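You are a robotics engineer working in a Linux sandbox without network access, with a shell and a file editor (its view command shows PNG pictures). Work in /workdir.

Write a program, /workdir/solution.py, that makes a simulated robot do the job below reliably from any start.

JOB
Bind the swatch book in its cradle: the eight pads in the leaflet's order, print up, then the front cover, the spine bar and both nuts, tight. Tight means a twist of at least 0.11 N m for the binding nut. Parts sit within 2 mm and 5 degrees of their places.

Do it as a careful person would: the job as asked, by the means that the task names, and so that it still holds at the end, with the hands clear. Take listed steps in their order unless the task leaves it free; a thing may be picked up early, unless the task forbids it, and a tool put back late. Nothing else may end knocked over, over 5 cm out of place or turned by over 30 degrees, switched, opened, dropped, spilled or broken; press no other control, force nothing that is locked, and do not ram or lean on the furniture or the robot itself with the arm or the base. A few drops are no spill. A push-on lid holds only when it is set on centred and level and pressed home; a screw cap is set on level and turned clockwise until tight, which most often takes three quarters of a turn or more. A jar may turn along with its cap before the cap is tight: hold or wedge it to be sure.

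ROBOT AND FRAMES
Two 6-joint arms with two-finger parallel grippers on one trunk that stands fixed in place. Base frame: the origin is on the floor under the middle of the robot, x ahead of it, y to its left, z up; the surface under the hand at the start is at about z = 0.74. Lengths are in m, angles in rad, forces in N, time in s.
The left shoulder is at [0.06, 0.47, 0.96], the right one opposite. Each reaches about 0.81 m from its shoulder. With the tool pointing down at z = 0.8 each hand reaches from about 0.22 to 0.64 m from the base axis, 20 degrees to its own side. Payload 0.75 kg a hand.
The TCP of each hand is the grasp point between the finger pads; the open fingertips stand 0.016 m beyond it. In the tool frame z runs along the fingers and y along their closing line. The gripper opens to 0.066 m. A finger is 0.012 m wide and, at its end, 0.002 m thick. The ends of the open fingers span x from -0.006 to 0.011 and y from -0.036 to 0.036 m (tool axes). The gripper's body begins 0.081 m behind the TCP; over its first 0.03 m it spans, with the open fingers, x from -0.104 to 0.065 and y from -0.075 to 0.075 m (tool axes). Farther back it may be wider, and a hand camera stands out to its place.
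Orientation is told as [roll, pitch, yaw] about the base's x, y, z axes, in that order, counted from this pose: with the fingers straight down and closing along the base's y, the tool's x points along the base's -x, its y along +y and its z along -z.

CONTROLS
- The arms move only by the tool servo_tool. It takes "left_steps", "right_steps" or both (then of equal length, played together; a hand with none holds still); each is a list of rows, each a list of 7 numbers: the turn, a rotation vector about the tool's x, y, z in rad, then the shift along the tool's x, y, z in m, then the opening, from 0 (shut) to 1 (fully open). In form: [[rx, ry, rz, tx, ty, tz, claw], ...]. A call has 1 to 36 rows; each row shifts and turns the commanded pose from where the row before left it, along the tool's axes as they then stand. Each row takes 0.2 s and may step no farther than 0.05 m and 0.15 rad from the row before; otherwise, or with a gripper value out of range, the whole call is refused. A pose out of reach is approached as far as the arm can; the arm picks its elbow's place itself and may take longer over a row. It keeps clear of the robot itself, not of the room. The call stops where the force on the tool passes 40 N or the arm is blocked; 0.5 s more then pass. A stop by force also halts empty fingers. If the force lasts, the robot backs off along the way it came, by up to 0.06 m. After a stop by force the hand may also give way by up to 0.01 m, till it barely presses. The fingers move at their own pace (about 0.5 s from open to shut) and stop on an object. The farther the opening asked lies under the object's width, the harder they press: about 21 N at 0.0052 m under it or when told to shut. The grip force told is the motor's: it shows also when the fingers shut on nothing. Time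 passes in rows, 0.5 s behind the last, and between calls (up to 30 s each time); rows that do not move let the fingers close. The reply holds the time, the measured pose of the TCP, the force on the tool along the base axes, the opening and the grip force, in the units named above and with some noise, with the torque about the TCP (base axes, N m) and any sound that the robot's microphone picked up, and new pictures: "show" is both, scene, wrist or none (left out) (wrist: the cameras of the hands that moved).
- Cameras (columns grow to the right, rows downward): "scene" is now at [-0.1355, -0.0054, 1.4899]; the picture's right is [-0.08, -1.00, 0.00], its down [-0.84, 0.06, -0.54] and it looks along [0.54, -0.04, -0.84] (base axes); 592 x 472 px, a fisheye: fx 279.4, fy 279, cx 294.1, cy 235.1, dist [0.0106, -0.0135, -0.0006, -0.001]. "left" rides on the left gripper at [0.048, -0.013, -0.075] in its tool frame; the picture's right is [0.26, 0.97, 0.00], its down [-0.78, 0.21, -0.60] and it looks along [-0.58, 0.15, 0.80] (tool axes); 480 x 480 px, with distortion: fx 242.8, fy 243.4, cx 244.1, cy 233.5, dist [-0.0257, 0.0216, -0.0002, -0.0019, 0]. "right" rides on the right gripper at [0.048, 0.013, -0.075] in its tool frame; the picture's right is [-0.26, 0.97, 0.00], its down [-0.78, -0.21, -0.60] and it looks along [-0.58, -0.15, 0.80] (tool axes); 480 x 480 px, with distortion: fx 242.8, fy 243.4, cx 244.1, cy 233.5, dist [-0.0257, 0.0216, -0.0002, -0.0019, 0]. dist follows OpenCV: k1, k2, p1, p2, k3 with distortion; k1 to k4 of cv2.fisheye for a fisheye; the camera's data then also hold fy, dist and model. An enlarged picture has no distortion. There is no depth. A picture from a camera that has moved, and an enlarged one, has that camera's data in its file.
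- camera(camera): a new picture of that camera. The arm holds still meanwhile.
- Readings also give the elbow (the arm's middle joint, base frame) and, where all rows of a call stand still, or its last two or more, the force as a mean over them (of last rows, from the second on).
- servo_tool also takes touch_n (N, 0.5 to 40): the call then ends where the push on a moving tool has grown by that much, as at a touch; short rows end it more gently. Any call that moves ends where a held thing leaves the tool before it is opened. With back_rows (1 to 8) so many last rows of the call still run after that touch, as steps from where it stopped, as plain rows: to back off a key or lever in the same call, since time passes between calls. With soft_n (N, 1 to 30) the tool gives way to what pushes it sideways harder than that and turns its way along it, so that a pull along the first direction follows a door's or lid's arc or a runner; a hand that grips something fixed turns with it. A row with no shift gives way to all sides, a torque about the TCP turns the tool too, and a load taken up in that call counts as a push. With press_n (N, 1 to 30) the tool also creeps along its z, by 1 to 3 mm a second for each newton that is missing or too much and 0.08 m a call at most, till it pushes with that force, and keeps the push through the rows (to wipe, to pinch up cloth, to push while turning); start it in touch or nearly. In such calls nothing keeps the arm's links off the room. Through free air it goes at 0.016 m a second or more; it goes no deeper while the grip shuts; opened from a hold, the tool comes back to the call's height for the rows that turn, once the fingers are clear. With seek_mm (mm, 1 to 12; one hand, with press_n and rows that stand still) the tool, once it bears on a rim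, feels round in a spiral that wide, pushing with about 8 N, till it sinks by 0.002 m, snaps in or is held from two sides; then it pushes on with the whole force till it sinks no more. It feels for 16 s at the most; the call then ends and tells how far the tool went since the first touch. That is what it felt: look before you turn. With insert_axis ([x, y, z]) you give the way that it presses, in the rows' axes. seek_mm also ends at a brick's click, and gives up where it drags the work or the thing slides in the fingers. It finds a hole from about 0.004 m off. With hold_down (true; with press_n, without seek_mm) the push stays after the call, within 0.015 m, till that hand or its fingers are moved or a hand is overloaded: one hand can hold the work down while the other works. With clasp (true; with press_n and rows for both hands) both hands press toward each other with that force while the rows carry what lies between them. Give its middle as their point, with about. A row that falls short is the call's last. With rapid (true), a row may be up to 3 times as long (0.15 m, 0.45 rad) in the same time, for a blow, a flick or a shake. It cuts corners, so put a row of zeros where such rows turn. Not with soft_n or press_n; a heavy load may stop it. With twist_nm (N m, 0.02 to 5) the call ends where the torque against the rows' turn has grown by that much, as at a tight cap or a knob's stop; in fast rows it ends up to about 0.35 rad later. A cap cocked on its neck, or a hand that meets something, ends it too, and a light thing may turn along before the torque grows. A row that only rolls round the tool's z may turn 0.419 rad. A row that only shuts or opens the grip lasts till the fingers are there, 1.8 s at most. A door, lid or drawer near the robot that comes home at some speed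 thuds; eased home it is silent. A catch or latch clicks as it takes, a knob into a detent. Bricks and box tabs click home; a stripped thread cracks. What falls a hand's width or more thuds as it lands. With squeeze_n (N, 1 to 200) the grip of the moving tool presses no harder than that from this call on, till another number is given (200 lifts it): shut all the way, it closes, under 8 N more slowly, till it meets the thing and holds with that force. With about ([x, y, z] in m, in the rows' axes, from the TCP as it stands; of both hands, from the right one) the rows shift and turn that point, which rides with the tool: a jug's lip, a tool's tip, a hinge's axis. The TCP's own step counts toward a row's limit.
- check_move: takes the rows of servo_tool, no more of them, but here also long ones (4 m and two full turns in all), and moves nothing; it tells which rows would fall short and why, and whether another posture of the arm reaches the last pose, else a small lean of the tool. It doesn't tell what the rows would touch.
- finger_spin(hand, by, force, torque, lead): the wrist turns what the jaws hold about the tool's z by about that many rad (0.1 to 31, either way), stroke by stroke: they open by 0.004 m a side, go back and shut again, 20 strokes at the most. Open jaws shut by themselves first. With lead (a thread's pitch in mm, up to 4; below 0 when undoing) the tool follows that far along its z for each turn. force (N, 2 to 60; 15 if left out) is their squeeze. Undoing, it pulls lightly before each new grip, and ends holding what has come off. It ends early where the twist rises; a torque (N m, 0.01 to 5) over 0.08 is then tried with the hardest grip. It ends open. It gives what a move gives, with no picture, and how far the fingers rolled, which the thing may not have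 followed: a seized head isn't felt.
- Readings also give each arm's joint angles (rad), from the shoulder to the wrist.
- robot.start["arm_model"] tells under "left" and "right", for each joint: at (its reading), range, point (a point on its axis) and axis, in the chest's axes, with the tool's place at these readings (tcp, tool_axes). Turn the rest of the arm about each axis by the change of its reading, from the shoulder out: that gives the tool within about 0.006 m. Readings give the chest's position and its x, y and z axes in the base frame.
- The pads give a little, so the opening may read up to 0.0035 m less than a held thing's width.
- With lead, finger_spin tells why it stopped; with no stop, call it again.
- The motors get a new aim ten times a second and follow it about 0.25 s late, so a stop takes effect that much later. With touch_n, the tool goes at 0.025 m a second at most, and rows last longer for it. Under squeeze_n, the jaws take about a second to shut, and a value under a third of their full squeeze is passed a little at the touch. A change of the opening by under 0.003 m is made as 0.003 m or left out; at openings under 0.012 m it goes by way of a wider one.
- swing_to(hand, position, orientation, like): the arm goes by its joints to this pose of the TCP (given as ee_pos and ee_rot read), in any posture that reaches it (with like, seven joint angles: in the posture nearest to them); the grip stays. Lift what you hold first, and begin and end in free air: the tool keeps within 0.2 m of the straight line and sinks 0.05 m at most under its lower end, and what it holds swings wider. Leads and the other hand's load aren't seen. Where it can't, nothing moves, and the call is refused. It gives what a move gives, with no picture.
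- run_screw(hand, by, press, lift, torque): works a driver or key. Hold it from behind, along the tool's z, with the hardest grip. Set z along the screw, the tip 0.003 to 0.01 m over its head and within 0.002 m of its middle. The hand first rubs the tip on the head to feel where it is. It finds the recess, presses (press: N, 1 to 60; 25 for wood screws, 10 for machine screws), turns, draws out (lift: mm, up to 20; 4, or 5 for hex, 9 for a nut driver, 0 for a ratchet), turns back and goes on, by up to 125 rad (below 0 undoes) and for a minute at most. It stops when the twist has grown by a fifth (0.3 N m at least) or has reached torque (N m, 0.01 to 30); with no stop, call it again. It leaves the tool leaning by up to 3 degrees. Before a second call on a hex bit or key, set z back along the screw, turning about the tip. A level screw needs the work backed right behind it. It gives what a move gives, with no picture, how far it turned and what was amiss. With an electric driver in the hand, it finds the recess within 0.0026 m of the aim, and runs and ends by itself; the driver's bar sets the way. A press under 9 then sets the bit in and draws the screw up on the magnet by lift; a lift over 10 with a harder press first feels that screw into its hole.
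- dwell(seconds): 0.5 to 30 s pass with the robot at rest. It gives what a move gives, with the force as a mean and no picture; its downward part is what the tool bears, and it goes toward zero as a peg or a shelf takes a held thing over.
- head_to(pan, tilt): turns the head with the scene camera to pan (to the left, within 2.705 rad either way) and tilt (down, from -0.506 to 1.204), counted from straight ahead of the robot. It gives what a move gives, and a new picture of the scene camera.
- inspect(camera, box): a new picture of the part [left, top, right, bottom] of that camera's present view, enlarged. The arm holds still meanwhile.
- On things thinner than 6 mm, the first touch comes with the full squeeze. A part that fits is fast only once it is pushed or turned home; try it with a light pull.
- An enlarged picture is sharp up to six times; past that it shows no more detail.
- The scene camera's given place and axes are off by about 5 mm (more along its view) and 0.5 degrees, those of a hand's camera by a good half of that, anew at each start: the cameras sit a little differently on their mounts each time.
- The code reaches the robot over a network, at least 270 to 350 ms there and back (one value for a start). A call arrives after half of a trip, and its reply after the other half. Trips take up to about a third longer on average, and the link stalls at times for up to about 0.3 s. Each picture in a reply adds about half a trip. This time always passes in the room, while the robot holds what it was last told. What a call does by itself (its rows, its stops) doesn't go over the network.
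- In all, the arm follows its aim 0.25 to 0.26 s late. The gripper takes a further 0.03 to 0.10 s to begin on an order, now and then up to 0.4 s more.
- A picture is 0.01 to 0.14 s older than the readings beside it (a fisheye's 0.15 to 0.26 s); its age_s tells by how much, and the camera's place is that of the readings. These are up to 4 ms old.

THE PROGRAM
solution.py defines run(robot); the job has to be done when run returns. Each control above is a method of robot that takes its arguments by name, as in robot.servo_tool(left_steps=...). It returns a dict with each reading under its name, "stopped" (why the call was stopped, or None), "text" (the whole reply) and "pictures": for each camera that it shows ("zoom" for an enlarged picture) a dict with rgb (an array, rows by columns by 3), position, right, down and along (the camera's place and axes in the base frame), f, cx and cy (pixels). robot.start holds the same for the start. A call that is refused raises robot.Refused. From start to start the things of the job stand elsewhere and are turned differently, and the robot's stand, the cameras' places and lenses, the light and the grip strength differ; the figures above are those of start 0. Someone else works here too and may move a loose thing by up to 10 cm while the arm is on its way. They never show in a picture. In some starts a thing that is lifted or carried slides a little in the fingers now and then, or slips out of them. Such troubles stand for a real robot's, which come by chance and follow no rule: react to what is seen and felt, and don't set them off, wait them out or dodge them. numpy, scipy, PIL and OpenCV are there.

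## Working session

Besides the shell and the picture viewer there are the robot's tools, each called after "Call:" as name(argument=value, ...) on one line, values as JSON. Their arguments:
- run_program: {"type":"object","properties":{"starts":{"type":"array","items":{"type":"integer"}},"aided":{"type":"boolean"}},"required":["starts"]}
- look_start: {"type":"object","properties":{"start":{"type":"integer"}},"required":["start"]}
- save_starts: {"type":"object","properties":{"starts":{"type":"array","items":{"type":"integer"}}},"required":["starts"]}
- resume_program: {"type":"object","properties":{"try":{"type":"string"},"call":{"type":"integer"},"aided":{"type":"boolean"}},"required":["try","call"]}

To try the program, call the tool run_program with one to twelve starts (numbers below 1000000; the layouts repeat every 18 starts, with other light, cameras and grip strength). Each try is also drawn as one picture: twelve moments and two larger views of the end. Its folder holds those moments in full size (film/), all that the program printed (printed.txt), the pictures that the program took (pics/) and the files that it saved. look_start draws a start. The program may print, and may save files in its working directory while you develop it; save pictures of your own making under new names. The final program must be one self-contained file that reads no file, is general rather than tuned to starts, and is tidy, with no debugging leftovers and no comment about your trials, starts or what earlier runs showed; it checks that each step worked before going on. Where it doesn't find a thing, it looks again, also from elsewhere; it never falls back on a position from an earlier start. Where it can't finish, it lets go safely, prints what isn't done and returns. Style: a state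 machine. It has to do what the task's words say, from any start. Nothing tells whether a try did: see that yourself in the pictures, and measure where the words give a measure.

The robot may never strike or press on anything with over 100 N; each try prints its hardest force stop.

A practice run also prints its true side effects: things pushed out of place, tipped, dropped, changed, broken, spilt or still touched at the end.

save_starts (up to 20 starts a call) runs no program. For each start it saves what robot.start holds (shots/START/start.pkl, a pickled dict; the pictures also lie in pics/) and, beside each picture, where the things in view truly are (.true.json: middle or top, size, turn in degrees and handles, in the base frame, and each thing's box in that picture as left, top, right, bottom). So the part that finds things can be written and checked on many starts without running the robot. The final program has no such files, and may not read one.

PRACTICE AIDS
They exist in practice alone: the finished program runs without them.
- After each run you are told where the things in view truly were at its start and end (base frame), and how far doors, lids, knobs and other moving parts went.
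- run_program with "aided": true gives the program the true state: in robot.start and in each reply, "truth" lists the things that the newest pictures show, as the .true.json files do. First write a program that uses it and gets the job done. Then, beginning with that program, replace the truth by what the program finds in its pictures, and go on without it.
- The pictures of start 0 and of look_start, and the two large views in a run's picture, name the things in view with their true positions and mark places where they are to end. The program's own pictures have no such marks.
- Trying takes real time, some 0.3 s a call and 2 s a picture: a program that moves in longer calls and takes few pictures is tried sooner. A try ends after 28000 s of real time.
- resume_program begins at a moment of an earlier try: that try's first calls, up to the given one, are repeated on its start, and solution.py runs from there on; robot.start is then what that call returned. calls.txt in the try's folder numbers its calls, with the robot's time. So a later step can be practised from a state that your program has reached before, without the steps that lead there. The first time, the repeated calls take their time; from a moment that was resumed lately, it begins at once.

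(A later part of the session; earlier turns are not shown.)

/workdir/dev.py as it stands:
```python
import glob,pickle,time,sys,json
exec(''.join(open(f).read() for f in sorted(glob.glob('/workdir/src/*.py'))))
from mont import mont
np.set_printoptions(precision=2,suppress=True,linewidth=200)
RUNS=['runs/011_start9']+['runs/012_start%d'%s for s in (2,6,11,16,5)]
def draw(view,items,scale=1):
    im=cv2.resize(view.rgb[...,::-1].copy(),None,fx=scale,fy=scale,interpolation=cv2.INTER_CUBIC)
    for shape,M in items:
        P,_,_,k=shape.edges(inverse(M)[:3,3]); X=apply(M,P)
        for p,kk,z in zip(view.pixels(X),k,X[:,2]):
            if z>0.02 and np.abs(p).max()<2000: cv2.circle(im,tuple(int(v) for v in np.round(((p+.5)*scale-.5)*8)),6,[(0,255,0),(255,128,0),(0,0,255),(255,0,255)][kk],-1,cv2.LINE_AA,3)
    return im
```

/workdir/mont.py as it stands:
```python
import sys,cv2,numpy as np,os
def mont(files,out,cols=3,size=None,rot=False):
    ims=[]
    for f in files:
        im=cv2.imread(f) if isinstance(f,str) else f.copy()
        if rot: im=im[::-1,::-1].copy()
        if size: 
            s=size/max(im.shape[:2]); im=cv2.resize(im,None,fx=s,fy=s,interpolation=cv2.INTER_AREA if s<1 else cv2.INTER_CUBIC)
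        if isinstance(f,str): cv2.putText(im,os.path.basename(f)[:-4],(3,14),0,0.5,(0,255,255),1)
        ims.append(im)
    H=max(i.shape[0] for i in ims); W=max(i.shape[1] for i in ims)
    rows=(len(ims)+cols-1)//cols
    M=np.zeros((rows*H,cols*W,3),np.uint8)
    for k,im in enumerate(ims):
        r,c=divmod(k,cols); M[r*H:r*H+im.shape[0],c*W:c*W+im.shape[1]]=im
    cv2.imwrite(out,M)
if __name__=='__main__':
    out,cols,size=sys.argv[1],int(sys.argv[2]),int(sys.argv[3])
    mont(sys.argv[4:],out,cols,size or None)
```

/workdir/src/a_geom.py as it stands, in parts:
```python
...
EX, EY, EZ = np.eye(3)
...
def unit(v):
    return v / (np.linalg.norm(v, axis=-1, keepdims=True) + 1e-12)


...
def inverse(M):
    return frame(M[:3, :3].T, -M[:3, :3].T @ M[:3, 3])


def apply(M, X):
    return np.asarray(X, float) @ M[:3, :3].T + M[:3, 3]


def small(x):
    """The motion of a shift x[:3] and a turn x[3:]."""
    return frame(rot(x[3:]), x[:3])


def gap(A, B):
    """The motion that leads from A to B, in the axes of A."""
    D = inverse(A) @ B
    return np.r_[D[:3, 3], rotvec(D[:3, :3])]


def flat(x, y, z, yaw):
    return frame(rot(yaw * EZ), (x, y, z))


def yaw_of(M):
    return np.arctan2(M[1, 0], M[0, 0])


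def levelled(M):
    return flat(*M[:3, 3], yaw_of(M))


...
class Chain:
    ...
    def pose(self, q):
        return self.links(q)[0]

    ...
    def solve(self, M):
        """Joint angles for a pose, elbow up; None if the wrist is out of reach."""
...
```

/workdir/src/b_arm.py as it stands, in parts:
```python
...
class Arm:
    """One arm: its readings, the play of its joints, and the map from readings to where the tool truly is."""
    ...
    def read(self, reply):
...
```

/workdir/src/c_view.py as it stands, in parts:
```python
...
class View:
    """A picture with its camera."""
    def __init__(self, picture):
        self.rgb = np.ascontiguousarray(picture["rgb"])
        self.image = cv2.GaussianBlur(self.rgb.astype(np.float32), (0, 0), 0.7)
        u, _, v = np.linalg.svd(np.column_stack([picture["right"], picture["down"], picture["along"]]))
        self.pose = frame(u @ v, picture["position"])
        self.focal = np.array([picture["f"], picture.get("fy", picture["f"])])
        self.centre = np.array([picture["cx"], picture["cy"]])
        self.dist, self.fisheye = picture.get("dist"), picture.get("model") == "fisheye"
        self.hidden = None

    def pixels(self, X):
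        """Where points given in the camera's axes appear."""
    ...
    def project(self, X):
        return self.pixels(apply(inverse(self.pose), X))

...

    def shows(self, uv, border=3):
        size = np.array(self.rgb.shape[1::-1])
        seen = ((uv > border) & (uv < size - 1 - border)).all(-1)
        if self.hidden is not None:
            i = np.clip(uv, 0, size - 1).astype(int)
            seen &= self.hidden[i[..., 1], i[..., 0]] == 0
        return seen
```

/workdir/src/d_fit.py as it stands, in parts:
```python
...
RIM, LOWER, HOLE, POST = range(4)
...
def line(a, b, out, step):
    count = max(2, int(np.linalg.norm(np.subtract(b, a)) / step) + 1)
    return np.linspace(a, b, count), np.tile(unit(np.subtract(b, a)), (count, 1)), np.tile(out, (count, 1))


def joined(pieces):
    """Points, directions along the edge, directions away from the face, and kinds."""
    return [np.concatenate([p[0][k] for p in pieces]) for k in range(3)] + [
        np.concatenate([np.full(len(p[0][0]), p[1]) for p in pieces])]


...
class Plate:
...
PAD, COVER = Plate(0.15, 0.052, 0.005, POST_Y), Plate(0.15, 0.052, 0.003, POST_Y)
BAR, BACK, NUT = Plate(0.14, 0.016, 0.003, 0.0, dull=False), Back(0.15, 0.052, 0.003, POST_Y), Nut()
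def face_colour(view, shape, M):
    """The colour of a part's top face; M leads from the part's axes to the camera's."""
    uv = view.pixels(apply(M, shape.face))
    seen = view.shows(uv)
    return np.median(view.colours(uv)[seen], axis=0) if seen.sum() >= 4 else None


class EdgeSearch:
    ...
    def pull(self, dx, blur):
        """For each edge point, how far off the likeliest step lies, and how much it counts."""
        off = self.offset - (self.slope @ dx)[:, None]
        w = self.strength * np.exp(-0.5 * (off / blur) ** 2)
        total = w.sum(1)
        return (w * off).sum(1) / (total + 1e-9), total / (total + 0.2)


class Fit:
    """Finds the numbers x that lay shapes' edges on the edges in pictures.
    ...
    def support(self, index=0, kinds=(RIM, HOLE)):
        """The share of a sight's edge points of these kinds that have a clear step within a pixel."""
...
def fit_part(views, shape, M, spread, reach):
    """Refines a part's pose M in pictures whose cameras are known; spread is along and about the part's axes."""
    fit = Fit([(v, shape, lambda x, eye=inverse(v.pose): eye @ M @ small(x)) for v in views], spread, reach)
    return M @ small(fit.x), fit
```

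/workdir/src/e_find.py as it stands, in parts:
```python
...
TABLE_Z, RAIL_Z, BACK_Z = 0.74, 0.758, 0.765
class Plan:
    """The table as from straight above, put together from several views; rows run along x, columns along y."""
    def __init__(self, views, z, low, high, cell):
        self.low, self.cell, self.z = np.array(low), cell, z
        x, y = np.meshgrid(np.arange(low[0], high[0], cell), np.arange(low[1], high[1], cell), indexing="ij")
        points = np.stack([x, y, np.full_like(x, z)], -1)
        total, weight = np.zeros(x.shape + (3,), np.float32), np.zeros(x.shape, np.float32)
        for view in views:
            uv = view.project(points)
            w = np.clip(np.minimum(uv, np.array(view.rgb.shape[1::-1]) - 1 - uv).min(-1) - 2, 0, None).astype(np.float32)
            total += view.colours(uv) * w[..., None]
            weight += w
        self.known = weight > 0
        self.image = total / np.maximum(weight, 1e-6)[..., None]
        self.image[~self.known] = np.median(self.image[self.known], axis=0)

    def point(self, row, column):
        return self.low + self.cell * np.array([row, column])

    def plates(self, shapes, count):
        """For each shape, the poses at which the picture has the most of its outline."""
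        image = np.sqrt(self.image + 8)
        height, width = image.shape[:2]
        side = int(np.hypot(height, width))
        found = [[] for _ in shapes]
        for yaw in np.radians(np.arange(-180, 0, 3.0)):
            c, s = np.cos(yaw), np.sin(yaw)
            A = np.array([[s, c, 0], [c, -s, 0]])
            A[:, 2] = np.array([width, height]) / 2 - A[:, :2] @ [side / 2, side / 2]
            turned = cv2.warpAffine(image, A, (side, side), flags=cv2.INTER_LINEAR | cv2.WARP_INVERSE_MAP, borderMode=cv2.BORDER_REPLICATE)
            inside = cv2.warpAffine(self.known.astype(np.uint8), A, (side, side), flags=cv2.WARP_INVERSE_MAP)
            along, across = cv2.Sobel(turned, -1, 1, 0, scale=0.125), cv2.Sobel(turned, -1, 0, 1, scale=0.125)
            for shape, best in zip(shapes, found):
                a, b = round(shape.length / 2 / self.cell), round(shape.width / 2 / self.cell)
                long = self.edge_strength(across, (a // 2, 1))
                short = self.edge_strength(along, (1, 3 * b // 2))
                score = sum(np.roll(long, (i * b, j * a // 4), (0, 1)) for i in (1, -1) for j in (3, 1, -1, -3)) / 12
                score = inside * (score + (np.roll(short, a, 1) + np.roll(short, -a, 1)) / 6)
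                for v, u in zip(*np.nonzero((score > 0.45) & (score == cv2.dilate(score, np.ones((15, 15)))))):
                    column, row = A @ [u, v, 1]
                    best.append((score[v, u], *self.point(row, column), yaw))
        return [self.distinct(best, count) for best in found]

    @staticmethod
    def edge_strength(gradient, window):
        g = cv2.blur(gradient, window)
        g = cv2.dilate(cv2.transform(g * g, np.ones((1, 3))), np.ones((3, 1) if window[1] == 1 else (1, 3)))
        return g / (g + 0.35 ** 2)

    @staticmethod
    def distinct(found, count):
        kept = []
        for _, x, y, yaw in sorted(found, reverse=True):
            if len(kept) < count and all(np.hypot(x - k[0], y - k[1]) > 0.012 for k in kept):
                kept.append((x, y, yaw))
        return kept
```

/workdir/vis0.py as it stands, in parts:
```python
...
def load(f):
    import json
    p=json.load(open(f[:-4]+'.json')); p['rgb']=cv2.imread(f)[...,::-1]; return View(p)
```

```bash
cd /workdir; python - <<'E'
s=open('src/e_find.py').read()
s=s.replace('''                score = inside * (score + (np.roll(short, a, 1) + np.roll(short, -a, 1)) / 6)
''','''                score = inside * (score + (np.roll(short, a, 1) + np.roll(short, -a, 1)) / 6)
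                if shape is BAR:
                    face = cv2.blur(turned, (3 * a // 2, b)) / np.sqrt(self.grey + 8)
                    score *= (face.min(-1) > 0.92) & (np.ptp(face, axis=-1) < 0.15)
''')
s=s.replace('''        self.image[~self.known] = np.median(self.image[self.known], axis=0)
''','''        seen = self.image[self.known]
        plain = seen[np.ptp(np.log(seen + 10), axis=1) < 0.35]
        self.grey = np.median(plain[plain.sum(1) > np.percentile(plain.sum(1), 30)], axis=0)
        self.image[~self.known] = self.grey
''')
s=s.replace('''    @staticmethod
    def edge_strength''','''    def tint(self, colour):
        return np.log((colour + 10) / (self.grey + 10))

    def spots(self, count):
        """Small brass-coloured spots."""
        tint = self.tint(self.image)
        brass = np.clip(np.minimum(tint[..., 0], tint[..., 1] + 0.2) - tint[..., 2], 0, 0.7).astype(np.float32)
        score = cv2.GaussianBlur(brass, (0, 0), 0.005 / self.cell) - 2 * cv2.GaussianBlur(brass, (0, 0), 0.025 / self.cell) + 0.1
        peaks = np.nonzero((score > 0.15) & (score == cv2.dilate(score, np.ones((9, 9)))))
        return self.distinct([(score[r, c], *self.point(r, c), 0.0) for r, c in zip(*peaks)], count)

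    @staticmethod
    def edge_strength''')
s+='''

COLOURS = {"purple": (0.0, -0.64, 0.05), "blue": (-0.75, -0.14, 0.37), "green": (-0.69, -0.02, -0.52),
           "yellow": (0.5, 0.45, -0.6), "orange": (0.45, 0.03, -0.7), "red": (0.4, -0.78, -0.62),
           "pink": (0.45, 0.12, 0.33), "white": (0.53, 0.56, 0.58), "black": (-0.65, -0.6, -0.52),
           "steel": (0.23, 0.26, 0.3), "brass": (-0.1, -0.25, -1.0)}
PAD_COLOURS = list(COLOURS)[:8]


def colour_gap(tint, name):
    """How unlike a named colour a tint is; tints are logarithms of a colour over the table's."""
    d = tint - COLOURS[name]
    return np.hypot(np.linalg.norm(d - d.mean()), 0.6 * d.mean())


def sighted(views, shape, M, reach=7):
    """Fits a flat-lying part; gives its pose, a grade from 0 to 1, and its colour."""
    views = [v for v in views if v.shows(v.project(M[:3, 3]), 0)]
    if not views:
        return M, 0.0, np.zeros(3)
    M, fit = fit_part(views, shape, M, ON_TABLE * [0.004, 0.004, 1, 1, 1, 0.04], reach)
    k = int(np.argmax([s.share for s in fit.searches]))
    colour = face_colour(views[k], shape, inverse(views[k].pose) @ M)
    if colour is None:
        return M, 0.0, np.zeros(3)
    marks = fit.support(k, (POST,)) if shape is BACK else fit.support(k, (HOLE,))
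    return levelled(M), min(fit.support(k, (RIM,)) + 0.1, marks + 0.35, 1.0), colour


def find_parts(views, low=(0.22, -0.6), high=(0.8, 0.5)):
    """All parts that lie in view, as {name: [(grade, pose), ...]} with the best first."""
    plan = Plan(views, 0.762, low, high, 0.002)
    plates, bars = plan.plates([PAD, BAR], 22)
    found = {}

    def note(name, M, grade):
        known = found.setdefault(name, [])
        if grade > 0.65 and all(np.linalg.norm((M - N)[:2, 3]) > 0.015 for _, N in known):
            known.append((grade, M))
            known.sort(key=lambda k: -k[0])

    for x, y, yaw in plates:
        M, grade, colour = max((sighted(views, PAD, flat(x, y, RAIL_Z + PAD.thickness, yaw + turn)) for turn in (0, np.pi)),
                               key=lambda s: s[1])
        name = min(PAD_COLOURS + ["black"], key=lambda n: colour_gap(plan.tint(colour), n))
        if colour_gap(plan.tint(colour), name) > 0.45:
            continue
        if name != "black":
            note(name, M, grade)
            continue
        note("cover", *sighted(views, COVER, flat(*M[:2, 3], RAIL_Z + COVER.thickness, yaw_of(M)))[:2])
        note("back", *max((sighted(views, BACK, flat(x + dx, y, BACK_Z, yaw)) for dx in (-0.004, 0.004)), key=lambda s: s[1])[:2])
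    for x, y, yaw in bars[:8]:
        note("bar", *sighted(views, BAR, flat(x, y, RAIL_Z + BAR.thickness, yaw))[:2])
    eye = views[0].pose[:3, 3]
    for x, y, _ in plan.spots(8):
        centre = eye + ([x, y, plan.z] - eye) * (eye[2] - TABLE_Z - 0.007) / (eye[2] - plan.z)
        M, grade, colour = sighted(views, NUT, flat(*centre[:2], TABLE_Z + NUT.thickness, 0), 5)
        note("nut", M, grade if colour_gap(plan.tint(colour), "brass") < 0.7 else 0)
    return found
'''
open('src/e_find.py','w').write(s)
E
cat > t1.py <<'E'
exec(open('dev.py').read())
for r in RUNS:
    d=pickle.load(open(r+'/data.pkl','rb')); views=[View(p) for p in d['tiles']]
    t=time.time(); f=find_parts(views); print(r,round(time.time()-t,1))
    tr=d['truth']; o=[]
    for n,v in f.items():
        key={'cover':'front cover','back':'back cover','bar':'spine bar','nut':'binding nut'}.get(n,n+' swatch pad')
        for g,M in v:
            e=min((M[:2,3]-t['centre'][:2] for t in tr[key]),key=np.linalg.norm)
            o.append('%s %.2f (%.0f %.0f)'%(n,g,*e*1e3))
    print('  ',len(o),', '.join(o))
    pickle.dump(f,open(r+'/found.pkl','wb'))
E
python t1.py
```

```text
runs/011_start9 5.8
   20 white 0.92 (1 -0), white 0.74 (358 60), white 0.69 (358 152), yellow 0.92 (1 -1), pink 1.00 (6 3), blue 1.00 (5 3), orange 0.99 (4 3), red 1.00 (4 -1), cover 0.92 (3 2), cover 0.78 (214 -19), back 0.82 (6 -0), green 1.00 (8 3), purple 0.81 (3 -1), bar 1.00 (4 1), bar 0.70 (320 84), nut 1.00 (4 -4), nut 0.93 (5 -4), nut 0.79 (243 332), nut 0.72 (293 448), nut 0.66 (53 841)
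runs/012_start2 5.5
   19 white 0.92 (-2 -5), blue 0.96 (-5 -6), cover 1.00 (-2 -4), cover 0.78 (170 -76), cover 0.75 (309 100), back 0.87 (-4 -5), red 0.94 (-2 -4), yellow 0.99 (-2 -5), green 1.00 (-5 -5), pink 0.96 (-4 -5), purple 0.99 (-2 -6), orange 0.92 (-4 -5), bar 0.94 (-3 -4), bar 0.74 (251 201), bar 0.67 (270 162), nut 1.00 (0 -6), nut 0.91 (234 486), nut 0.82 (-0 -7), nut 0.82 (185 369)
runs/012_start6 5.4
   20 white 1.00 (4 1), pink 0.96 (-0 -1), yellow 0.96 (5 -0), orange 0.81 (3 -2), blue 0.96 (2 -1), cover 0.96 (3 -0), cover 0.91 (206 -1), back 0.98 (-1 0), red 1.00 (3 2), green 0.96 (-3 -2), purple 1.00 (3 2), bar 1.00 (-0 -0), bar 0.90 (286 98), bar 0.66 (316 -157), nut 1.00 (3 4), nut 0.99 (4 4), nut 0.91 (231 388), nut 0.82 (188 146), nut 0.82 (193 283), nut 0.68 (190 224)
runs/012_start11 5.4
   17 white 0.99 (-7 -1), yellow 0.99 (-7 -1), pink 0.89 (-6 -4), blue 0.92 (-6 -4), orange 0.92 (-4 -3), red 0.96 (-9 -2), green 0.96 (-6 -4), cover 0.89 (-6 -2), cover 0.84 (173 -2), back 1.00 (-10 -3), purple 0.96 (-8 -2), bar 1.00 (-10 -2), bar 0.79 (263 133), nut 1.00 (-12 2), nut 1.00 (-14 0), nut 0.82 (145 199), nut 0.77 (144 123)
runs/012_start16 5.6
   17 white 0.99 (2 0), yellow 0.99 (2 1), blue 1.00 (3 2), pink 1.00 (3 3), orange 1.00 (3 2), cover 1.00 (1 1), cover 0.85 (177 36), back 0.98 (4 1), red 1.00 (5 -0), green 1.00 (5 2), purple 1.00 (3 0), bar 0.97 (3 2), nut 1.00 (7 -2), nut 0.85 (4 -1), nut 0.82 (141 328), nut 0.68 (141 273), nut 0.68 (-133 545)
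runs/012_start5 5.4
   19 white 0.97 (6 -2), yellow 0.99 (5 -2), blue 1.00 (7 2), pink 1.00 (9 2), orange 1.00 (6 3), red 1.00 (9 -2), cover 1.00 (7 0), cover 0.68 (312 236), back 0.76 (8 -0), green 1.00 (10 3), purple 1.00 (6 -1), bar 0.85 (9 -0), bar 0.67 (272 287), nut 1.00 (8 -3), nut 0.88 (8 -4), nut 0.74 (305 237), nut 0.68 (-80 376), nut 0.66 (310 316), nut 0.66 (-92 275)
```

```bash
cd /workdir; cat >> src/d_fit.py <<'E'


class Fingers:
    """The outline of both fingers' ends in the tool's axes. Points are those of the finger on +y with the jaws shut."""

    TOP, TOE = np.array([0.0095, 0.0002, 0.0161]), np.array([-0.0005, 0.0, 0.0153])
    BACK, HEEL = np.array([0.0155, 0.0201, -0.02]), np.array([-0.0208, 0.0056, -0.04])
    BULK = np.array([[0.017, 0.024, -0.025], [0.030, 0.014, -0.045], [0.030, 0.034, -0.045], [0.02, 0.012, -0.06],
                     [-0.034, 0.006, -0.062], [-0.034, 0.03, -0.062], [-0.02, 0.04, -0.045]])
    dull, face = False, np.zeros((1, 3))

    def __init__(self, width):
        self.width = width

    def corners(self, points, side):
        return (np.array(points) + self.width / 2 * EY) * [1, side, 1]

    def edges(self, eye):
        pieces = []
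        for side in (1, -1):
            top, toe, back, heel = self.corners([self.TOP, self.TOE, self.BACK, self.HEEL], side)
            for a, b, begin, end, out, step in ((top, back, 0.06, 0.6, EX, 0.0016), (top, toe, 0.15, 0.85, 0.3 * EZ - side * EY, 0.0012),
                                                (toe, heel, 0.04, 0.9, -side * EY, 0.0026)):
                pieces.append((line(a + begin * (b - a), a + end * (b - a), out, step), RIM))
        return joined(pieces)

    def hide(self, view, M):
        """Marks in a hand's picture what the fingers cover; M leads from the tool's axes to the camera's."""
        for side in (1, -1):
            for points in ([self.TOP, self.TOE, self.BACK, self.HEEL, self.BULK[0], self.BULK[-1]], [self.HEEL, *self.BULK]):
                view.cover(apply(M, self.corners(points, side)), 3)
E
python - <<'E'
s=open('/workdir/src/c_view.py').read()
s=s.replace('''        self.hidden = None
''','''        self.hidden = np.zeros(self.rgb.shape[:2], np.uint8)
''')
s=s[:s.index('    def shows')]+'''    def cover(self, X, border):
        """Marks the hull of points, given in the camera's axes, as hiding what lies behind."""
        flatly = X[:, :2] / np.maximum(X[:, 2:], 0.004) * self.focal + self.centre
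        near = np.abs(flatly - self.centre).max(1, keepdims=True) < 1.2 * self.centre.max()
        hull = cv2.convexHull(np.round(np.where(near, self.pixels(X), flatly)).astype(np.int32))
        cv2.fillConvexPoly(self.hidden, hull, 1)
        cv2.polylines(self.hidden, [hull], True, 1, 2 * border - 1)

    def shows(self, uv, border=3):
        size = np.array(self.rgb.shape[1::-1])
        i = np.clip(uv, 0, size - 1).astype(int)
        return ((uv > border) & (uv < size - 1 - border)).all(-1) & (self.hidden[i[..., 1], i[..., 0]] == 0)
'''
open('/workdir/src/c_view.py','w').write(s)
E
cat > t2.py <<'E'
exec(open('dev.py').read())
d=pickle.load(open(RUNS[3]+'/data.pkl','rb'))
class R: start=d['start']
arm=Arm(R,'left'); F=[(w,View(p)) for hh,w,p in d['fing'] if hh=='left'][:4]
fit=Fit([(v,Fingers(w),lambda x:inverse(arm.mount)@small(x)) for w,v in F],[.004]*3+[.005]*3,16); print(fit.x*1e3,[fit.support(i) for i in range(4)])
ims=[]
for w,v in F:
    Fingers(w).hide(v,inverse(arm.mount)@small(fit.x)); im=v.rgb[...,::-1].copy(); im[v.hidden>0,2]+=60; ims.append(im)
mont(ims,'tmp/a.png',4)
E
python t2.py
```

```text
[ 2.33 -2.58 -0.37  4.16  0.87  1.97] [0.9878048780487805, 0.9878048780487805, 1.0, 1.0]
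```

View /workdir/tmp/a.png

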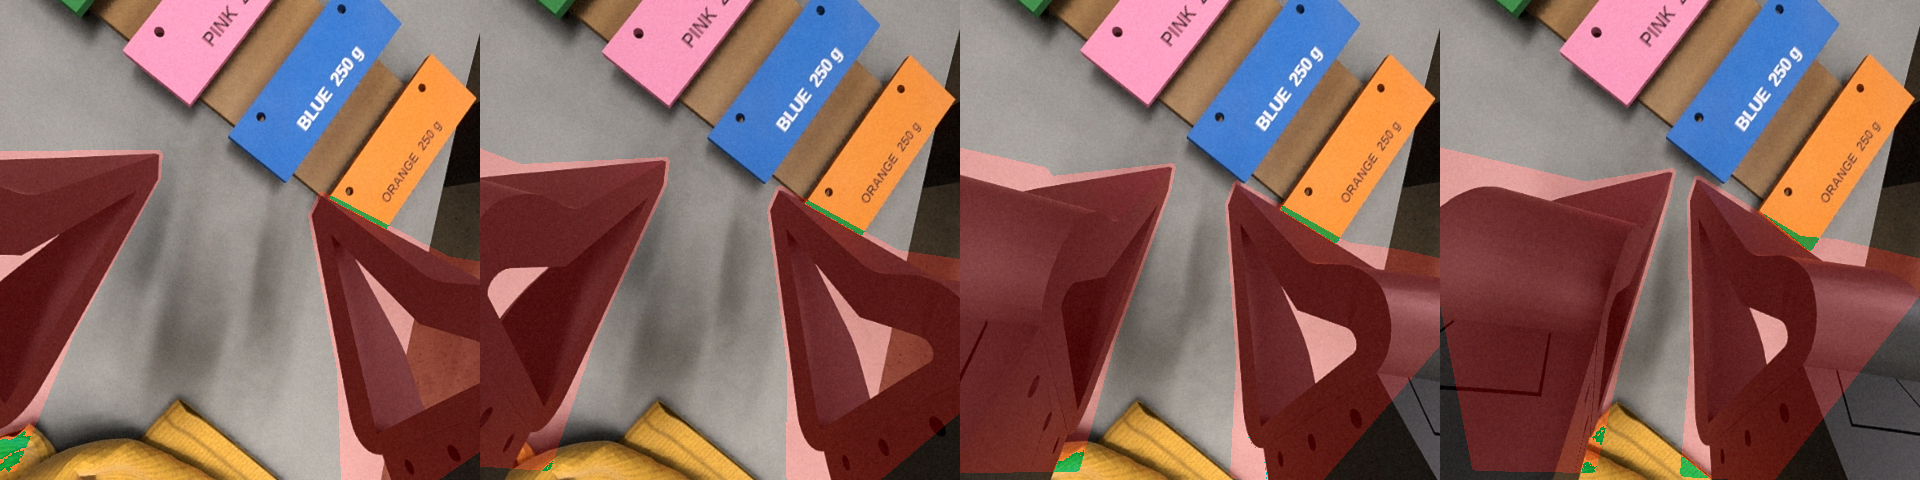

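```bash
cd /workdir; sed -i 's/\[-0.034, 0.006, -0.062\], \[-0.034, 0.03, -0.062\], \[-0.02, 0.04, -0.045\]\])/[-0.034, 0.006, -0.062], [-0.034, 0.03, -0.075], [0.01, 0.04, -0.075], [-0.02, 0.04, -0.045]])/' src/d_fit.py
python - <<'E'
s=open('/workdir/src/e_find.py').read()
s=s.replace('''    @staticmethod
    def edge_strength''','''    def locate(self, view, spread):
        """The camera pose near the view's own at which its colours agree best with the plan's, and how well."""
        def marks(image):
            log = np.log(image + 15)
            return log - 0.7 * log.mean(-1, keepdims=True)

        rows, columns = np.nonzero(self.known[::4, ::4])
        points = np.column_stack([self.low + 4 * self.cell * np.column_stack([rows, columns]), np.full(len(rows), self.z)])
        near = view.shows(view.project(points), -40) & (unit(points - view.pose[:3, 3]) @ view.pose[:3, 2] > 0.6)
        if near.sum() < 100:
            return view.pose, 0.0
        keep = np.flatnonzero(near)[::1 + near.sum() // 1200]
        points = points[keep]
        expected = marks(cv2.GaussianBlur(self.image, (0, 0), 1.5))[4 * rows[keep], 4 * columns[keep]]
        seen = marks(cv2.GaussianBlur(view.image, (0, 0), 3))
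        random = np.random.default_rng(0)
        mean, scatter = np.zeros(6), np.diag(np.square(spread))
        for count in [500] + 11 * [120]:
            trials = random.multivariate_normal(mean, scatter, count)
            uv = view.pixels(np.array([apply(inverse(view.pose @ small(x)), points) for x in trials]))
            w = view.shows(uv)[..., None].astype(np.float32)
            a, b = cv2.remap(seen, uv.astype(np.float32), None, cv2.INTER_NEAREST), expected[None]
            a, b = [w * (m - (w * m).sum(1, keepdims=True) / (w.sum(1, keepdims=True) + 1)) for m in (a, b)]
            score = (a * b).sum((1, 2)) / np.sqrt((a * a).sum((1, 2)) * (b * b).sum((1, 2)) + 1e-6)
            best = trials[np.argsort(0.004 * np.square(trials / spread).sum(1) - score)[:16]]
            scatter = 0.3 * scatter + 0.7 * np.cov(best.T) + 0.2 * np.outer(best.mean(0) - mean, best.mean(0) - mean)
            mean = best.mean(0)
        return view.pose @ small(mean), score.max()

    @staticmethod
    def edge_strength''')
open('/workdir/src/e_find.py','w').write(s)
E
cat > t4.py <<'E'
exec(open('dev.py').read())
SH=lambda n:{'cover':COVER,'back':BACK,'bar':BAR,'nut':NUT}.get(n,PAD)
for r in RUNS[int(sys.argv[1])::2]:
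    d=pickle.load(open(r+'/data.pkl','rb')); views=[View(p) for p in d['tiles']]; f=pickle.load(open(r+'/found.pkl','rb'))
    parts={n:v[0][1] for n,v in f.items() if n!='nut'}
    plan=Plan(views,0.762,(0.22,-0.6),(parts['back'][0,3]+.12,0.5),0.002)
    class R: start=d['start']
    S=[];ims=[]; mounts={}
    for h in('left','right'):
        arm=Arm(R,h); F=[(w,View(p)) for hh,w,p in d.get('fing',[]) if hh==h] or [(.0659,View(p)) for hh,q,p in d['hand'] if hh==h][:4]
        fit=Fit([(v,Fingers(w),lambda x:inverse(arm.mount)@small(x)) for w,v in F],[.004]*3+[.005]*3,16); mounts[h]=inverse(small(fit.x))@arm.mount
    for h,q,p in d['hand']:
        v=View(p); Fingers(.0659).hide(v,inverse(mounts[h])); given=v.pose.copy(); t=time.time()
        v.pose,sc=plan.locate(v,np.array([.012]*3+[.045]*3)); t1=time.time()-t; coarse=v.pose
        names=[n for n,M in parts.items() if v.shows(v.project(apply(M,SH(n).face))).mean()>.4 and (inverse(v.pose)@M)[2,3]>.03]
        fit=Fit([(v,SH(n),lambda x,M=parts[n]:inverse(coarse@small(x))@M) for n in names],[.008]*3+[.04]*3,14); v.pose=coarse@small(fit.x)
        sup=[fit.support(i,(RIM,)) for i in range(len(names))]; items=[]
        for n in names:
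            M,ft=fit_part([v],SH(n),parts[n],np.array([.01]*3+[.1]*3),5); items.append((SH(n),inverse(v.pose)@M))
            if ft.support(0,(RIM,))>.7: S.append((h,q,n,inverse(v.pose)@M,ft.information,len(ims),v))
        ims.append(draw(v,items))
        print(h[0],round(sc,2),gap(given,v.pose)*1e3,np.abs(fit.x).max().round(3),np.round(sup,1),round(t1,1),round(time.time()-t,1)) if len(sys.argv)>2 or min(sup,default=0)<.5 else 0
    pickle.dump((S,parts,mounts),open(r+'/sight.pkl','wb')); mont(ims,'tmp/h%s.png'%r[-2:],5,384); print(r,len(S))
E
export OMP_NUM_THREADS=1; python t4.py 0 > tmp/o0 & python t4.py 1 >tmp/o1; wait; cat tmp/o0 tmp/o1
```

```text
l 0.86 [-3.89 -1.34 -3.3   1.57 14.52 41.57] 0.011 [0.4 1. ] 0.3 0.4
l 0.82 [ -7.32  -0.41  -1.86 -11.5   22.02  39.58] 0.016 [0.8 0.9 0.5] 0.4 0.4
l 0.85 [ -4.86   0.34  -3.04 -21.7    8.44  38.34] 0.02 [0.8 0.9 1.  1.  0.9 0.4 0.7 0.1] 0.4 0.5
l 0.82 [-2.32  9.94 -4.54  0.27 21.58 32.97] 0.053 [0.9 1.  0.8 0.5 0.9] 0.3 0.4
l 0.84 [ -9.65  -0.32  -1.3  -12.41  34.23  39.68] 0.019 [0.4 0.7 1.  1.  0.7 0.8 0.8] 0.4 0.5
l 0.79 [ -4.89   8.23  -2.54 -19.13  30.75  27.29] 0.042 [0.9 1.  0.4 1.  0.9] 0.3 0.4
r 0.79 [ 12.28   4.95 -18.64  29.92 -50.99  78.22] 0.027 [0.4 0.9 0.9 0.9] 0.4 0.4
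r 0.77 [ 14.33   9.08 -19.63  38.87 -67.69  53.43] 0.018 [0.2 1.  1.  1.  0.9 1.  0.1 1.  0.1] 0.4 0.5
r 0.82 [ 16.27  -0.76 -15.14   3.33 -69.85  80.79] 0.013 [1.  1.  1.  0.9 1.  0.4 1.  0.9 0.1] 0.3 0.5
runs/011_start9 109
l 0.92 [ 10.53  -4.6   11.77 -19.53 -46.37  30.68] 0.037 [0.5 0.7 0.8] 0.7 0.8
l 0.91 [  7.09  -3.29  10.15 -10.43 -31.82  34.76] 0.021 [1.  0.5] 0.6 0.6
l 0.88 [ 11.59  -6.62  11.78 -33.99 -47.55  23.33] 0.034 [0.6 0.7 0.3] 0.8 0.9
l 0.89 [  2.76  -4.8   12.18 -16.18 -39.58  19.46] 0.054 [0.9 1.  0.8 0.2] 0.6 0.8
l 0.87 [ 11.87  -3.52  13.36 -26.95 -54.11  23.85] 0.067 [0.9 0.4 0.3 0.3 0.8 0.5 0.1] 0.5 0.6
l 0.89 [ 16.04   5.27  16.31   4.41 -88.82  19.19] 0.117 [0.8 0.3 1.  0.9] 0.3 0.4
l 0.87 [  4.68  -2.96  10.52  -1.91 -42.26  24.95] 0.055 [0.8 0.8 1.  0.7 0.1] 0.3 0.4
r 0.83 [  4.33   7.47   4.45  38.62 -17.96  29.13] 0.033 [0.8 0.4 0.9] 0.4 0.4
r 0.8 [  19.76   -3.53  -14.51  -19.65 -158.94   35.62] 0.109 [0.7 0.2] 0.4 0.4
r 0.81 [  6.04   6.37   4.81  28.44 -20.43  32.75] 0.014 [1.  1.  0.5] 0.4 0.4
r 0.82 [  6.16   6.54   4.53  15.33 -28.3   29.17] 0.03 [0.9 1.  1.  0.3] 0.3 0.4
r 0.8 [-2.76  7.97  3.87 27.92 -4.79  7.87] 0.031 [0.8 0.  0.4 0.9 0.6 1.  0.6] 0.4 0.5
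r 0.76 [  5.41   9.67   3.19  35.55 -28.7   13.81] 0.028 [0.9 0.3 0.1 0.6 0.7 0.9] 0.4 0.5
r 0.84 [  3.05   5.51   6.    13.91 -16.53  24.5 ] 0.016 [1.  1.  1.  1.  1.  0.1] 0.3 0.4
r 0.82 [  4.99   2.27   5.68   9.42 -22.45  33.76] 0.014 [1.  1.  1.  1.  0.3 1.  0.9 0.1] 0.3 0.5
runs/012_start6 77
l 0.73 [-11.47   0.76  -4.38  14.54  50.65  -2.06] 0.027 [1.  1.  0.8 0.4 0.9] 0.4 0.5
l 0.8 [-10.17   4.87  -5.01  36.55  36.23 -11.85] 0.012 [1.  1.  1.  1.  0.4 0.8 1.  1. ] 0.4 0.6
l 0.85 [-1.43 19.2  -3.39 82.95  9.24 -6.83] 0.06 [1.  1.  0.9 0.1] 0.3 0.4
r 0.86 [-11.06  -3.99   7.65 -43.07  57.55 -75.48] 0.014 [1.  1.  0.4 0.8 1.  0.9] 0.3 0.4
runs/012_start16 85
l 0.84 [-10.86 -15.57 -22.26 -42.23 185.67 -21.17] 0.112 [0.8 0.3] 0.4 0.4
l 0.75 [ 0.71  4.55 -3.24 51.79  1.35 -7.66] 0.051 [1.  0.3 0.8 0.9] 0.4 0.4
l 0.76 [  3.03  -3.25   2.06  -2.88  14.89 -16.53] 0.034 [1.  0.2 0.8 1.  1.  1.  1. ] 0.4 0.5
runs/012_start2 88
l 0.84 [  4.75  -4.31   9.2  -18.68  -3.81   1.12] 0.021 [1.  0.5 0.9] 0.4 0.6
l 0.87 [  8.6   -0.93   7.21   0.26 -12.18   0.7 ] 0.049 [1.  1.  1.  0.7 0.1] 0.8 0.9
l 0.85 [ 12.18  -0.26   9.26  -6.49 -27.2    6.33] 0.083 [0.6 1.  0.9 1.  0.7 0.6 0.4 0.6] 0.6 0.9
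r 0.77 [ -3.07   5.44   3.06  21.84 -38.16   2.88] 0.031 [0.8 1.  0.6 1.  0.3] 0.4 0.5
r 0.83 [ -5.64  10.6    2.89  34.27 -33.82  -8.76] 0.026 [0.8 0.4 0.6 0.8] 0.3 0.4
r 0.82 [ -7.52   3.58   2.91  26.02 -26.09  -3.79] 0.032 [1.  1.  0.7 0.7 1.  0.3] 0.4 0.5
r 0.76 [ -4.26   6.39   1.15  45.93 -43.79 -10.97] 0.057 [0.8 0.3 0.9 0.8 0.7] 0.3 0.4
r 0.83 [ -6.99   3.94   2.71  47.04 -27.01   2.04] 0.024 [1. 1. 1. 1. 1. 0.] 0.4 0.5
r 0.78 [  0.3    5.16   5.38  13.28 -49.17   4.73] 0.028 [1.  1.  1.  1.  0.1] 0.4 0.5
r 0.82 [  4.19   2.88   4.93  -3.27 -46.85  18.23] 0.007 [1.  1.  1.  0.8 1.  1.  0.1 0.9 0.1] 0.3 0.5
runs/012_start11 78
l 0.82 [ -6.48   1.95  -0.4  -14.44 -26.31  22.62] 0.007 [1. 1. 0.] 0.4 0.4
l 0.8 [ -1.64  14.61  -8.98  45.69 -25.36  27.73] 0.053 [0.9 0.8 0.1 0.7 0.7] 0.4 0.4
r 0.79 [ 12.33   9.06 -12.12  48.59 -21.67  48.94] 0.038 [1.  0.4 1. ] 0.4 0.4
r 0.78 [ 17.1    4.88 -14.43  31.63 -57.16  34.6 ] 0.015 [1.  1.  1.  0.7 0.9 0.3 0.1] 0.4 0.5
r 0.79 [  9.4   15.97  -8.88  56.36 -24.19  42.1 ] 0.022 [1.  1.  0.3 0.9 1.  1. ] 0.3 0.5
runs/012_start5 97
```

View /workdir/tmp/ht6.png

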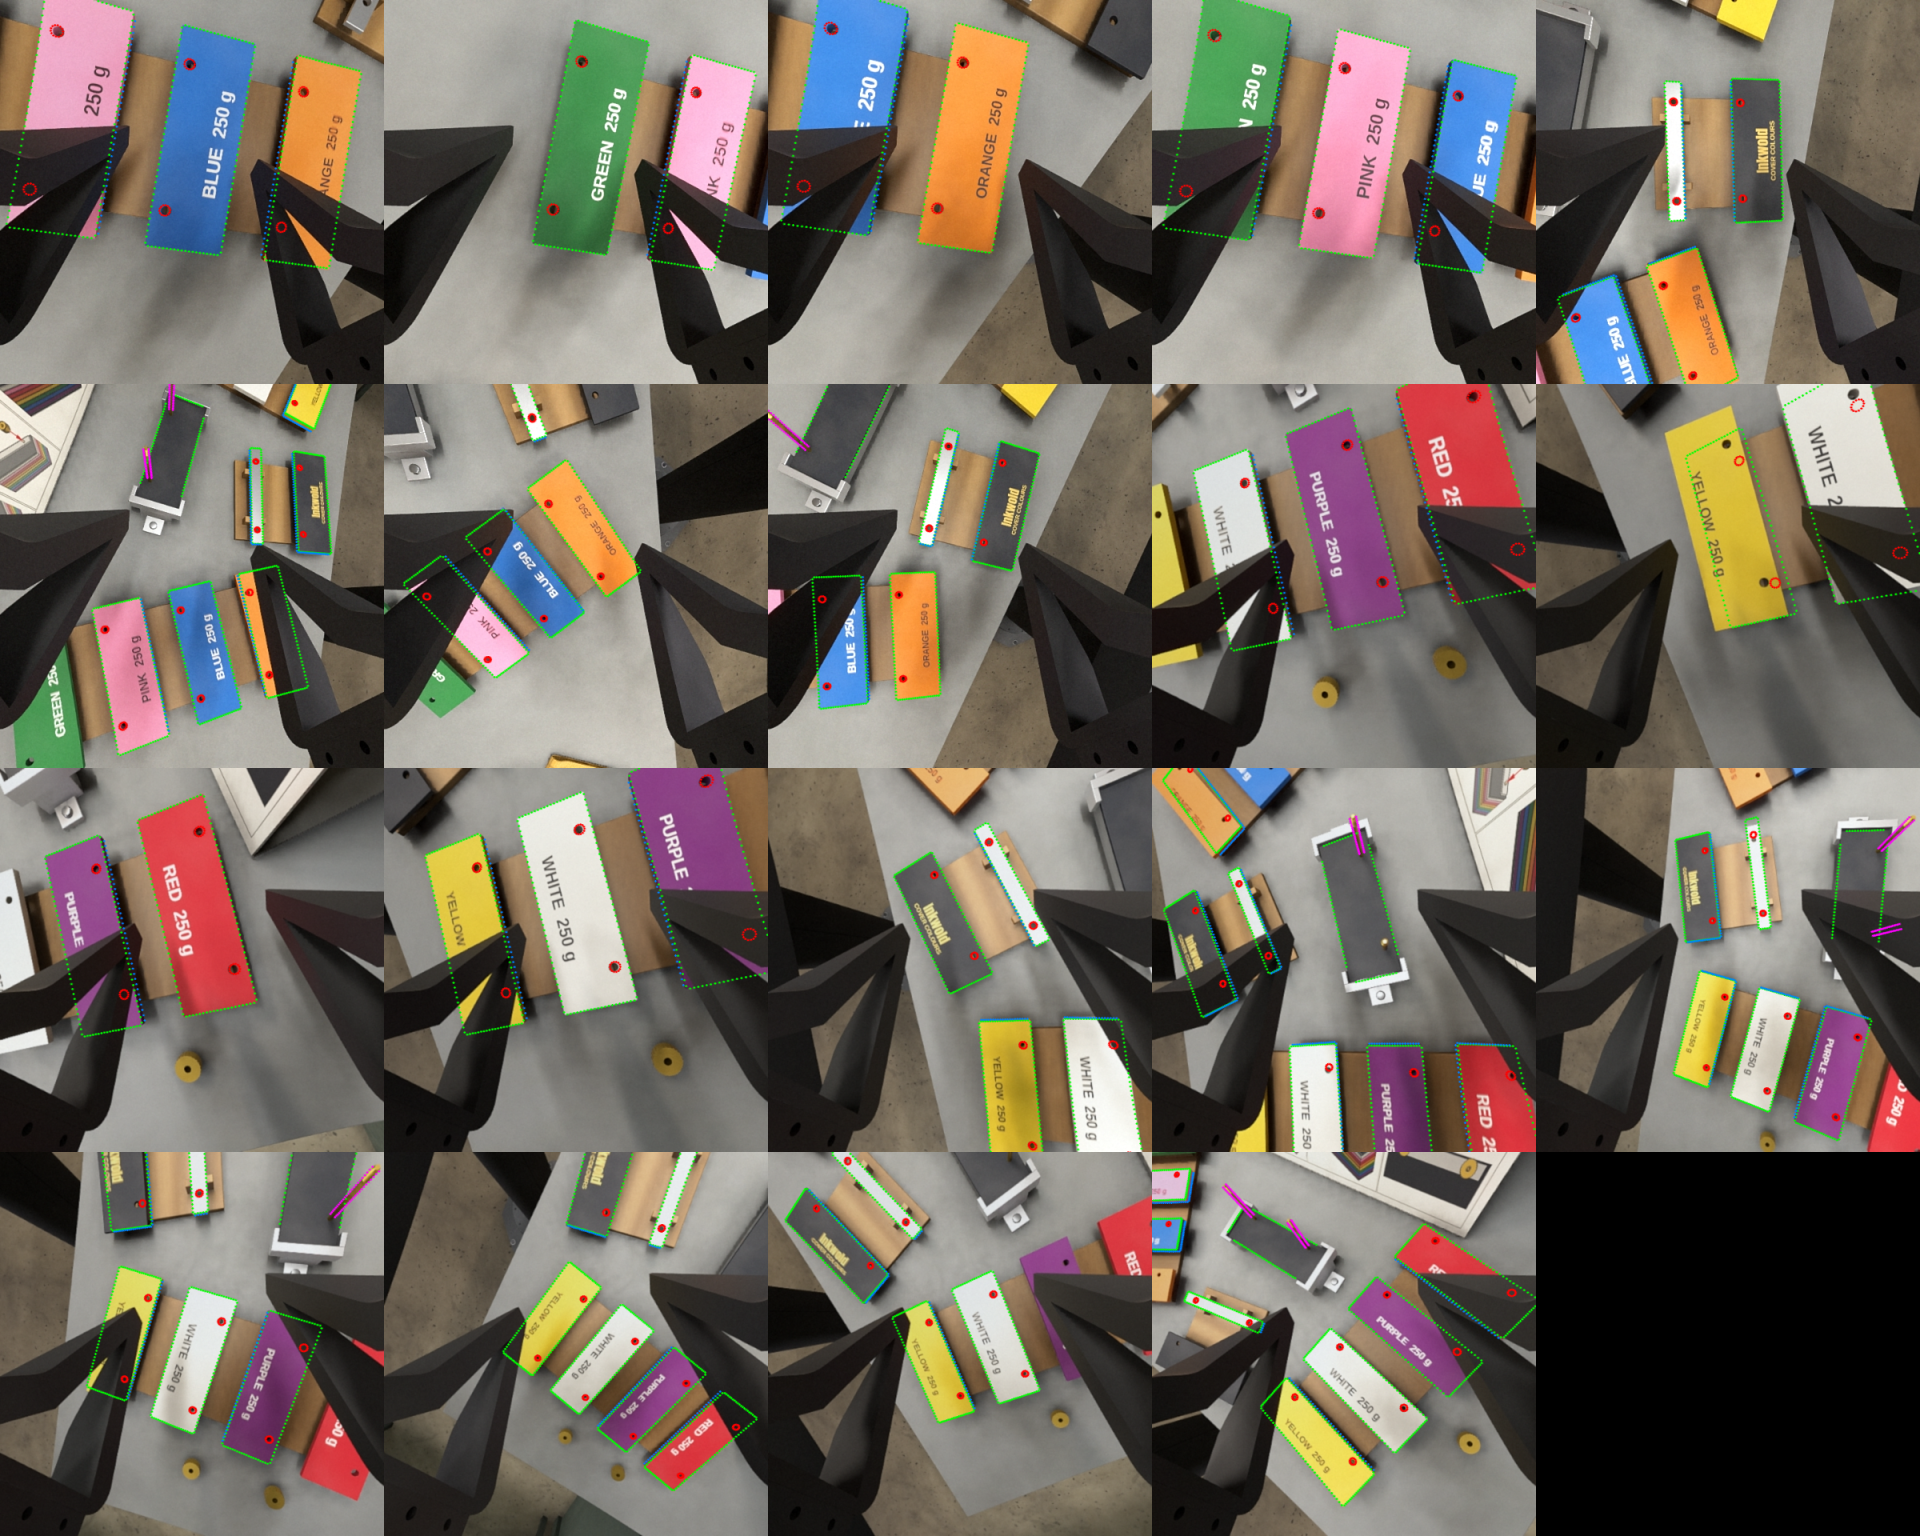

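```bash
cd /workdir; cat > t5.py <<'E'
exec(open('dev.py').read())
SH=lambda n:{'cover':COVER,'back':BACK,'bar':BAR,'nut':NUT}.get(n,PAD)
def calib(names,g0,mk):
  for it in range(3):
    H=np.zeros((len(g0)+1,)*2); G=np.zeros(len(g0)+1); n0=0; sup=[]
    for r in RUNS:
        S,parts,mounts=pickle.load(open(r+'/sight.pkl','rb'))
        for h,q,n,M,I,k,v in S:
            if n not in names or M[2,3]>.2: continue
            sh=mk(g0); fit=Fit([(v,sh,lambda x:M@small(x))],[.01]*3+[.1]*3,4); s=fit.searches[0]
            if s.share<.7 or fit.support(0,(RIM,))<.8: continue
            off,w=s.pull(fit.rest,1.2); Mx=M@small(fit.x-fit.rest); eye=inverse(Mx)[:3,3]
            def uv(sh):
                P=sh.edges(eye)[0]; return v.pixels(apply(Mx,P))
            u0=uv(sh); seen=v.shows(u0)
            if seen.sum()!=len(off): continue
            try: J=np.stack([np.sum(s.normal*(uv(mk(g0+1e-6*e))-u0)[seen],1)/1e-6 for e in np.eye(len(g0))]+[1e3*np.ones(len(off))],1)
            except ValueError: continue
            A=np.c_[s.slope,J]; w=w*(w>.5); N=(A.T*w)@A; b=(A.T*w)@off; K=N[6:,:6]@np.linalg.inv(N[:6,:6]+np.eye(6))
            H+=N[6:,6:]-K@N[:6,6:]; G+=b[6:]-K@b[:6]; n0+=1; sup.append([fit.support(0,(HOLE,)),np.std(off[w>0])])
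    dg=np.linalg.solve(H+np.eye(len(G))*1e5,G); g0=g0+dg[:-1]; print(n0,g0*1e3,'bias px',dg[-1]*1e3,np.mean(sup,0))
def mk(g):
    p=Plate(.15,g[0],g[4],g[1],g[2]); p.holes[:,0]=[-g[3],g[3]]; return p
calib(PAD_COLOURS,np.array([.0521,.017,.0035,.05,.005]),mk)
calib(['cover'],np.array([.0521,.017,.0035,.05,.003]),mk)
def mk(g):
    p=Plate(.14,g[0],g[4],g[1],g[2],False); p.holes[:,0]=[-g[3],g[3]]; return p
calib(['bar'],np.array([.0161,.0,.0035,.05,.003]),mk)
E
python t5.py
```

```text
58 [51.62 16.02  3.36 50.23  3.52] bias px 0.44296129577749976 [0.43 0.51]
57 [51.53 15.96  3.51 50.27  2.44] bias px 0.5513913081434915 [0.97 0.27]
57 [51.54 15.96  3.5  50.26  0.94] bias px 0.5304383515619713 [0.85 0.33]
1 [51.94 16.31  3.25 50.09  3.  ] bias px 0.1475899825326992 [0.64 0.39]
1 [51.93 16.21  3.32 50.07  3.  ] bias px 0.14193128380183995 [1.   0.21]
1 [51.92 16.19  3.35 50.07  3.  ] bias px 0.15112923102966994 [1.   0.21]
2 [16.24  0.04  2.94 50.07  0.36] bias px -0.30362785109460694 [0.92 0.36]
2 [16.56  0.03  2.8  49.94  0.08] bias px -0.48263624682158074 [1.   0.22]
2 [16.66  0.03  2.75 49.89  0.04] bias px -0.5409649042728079 [0.98 0.27]
```

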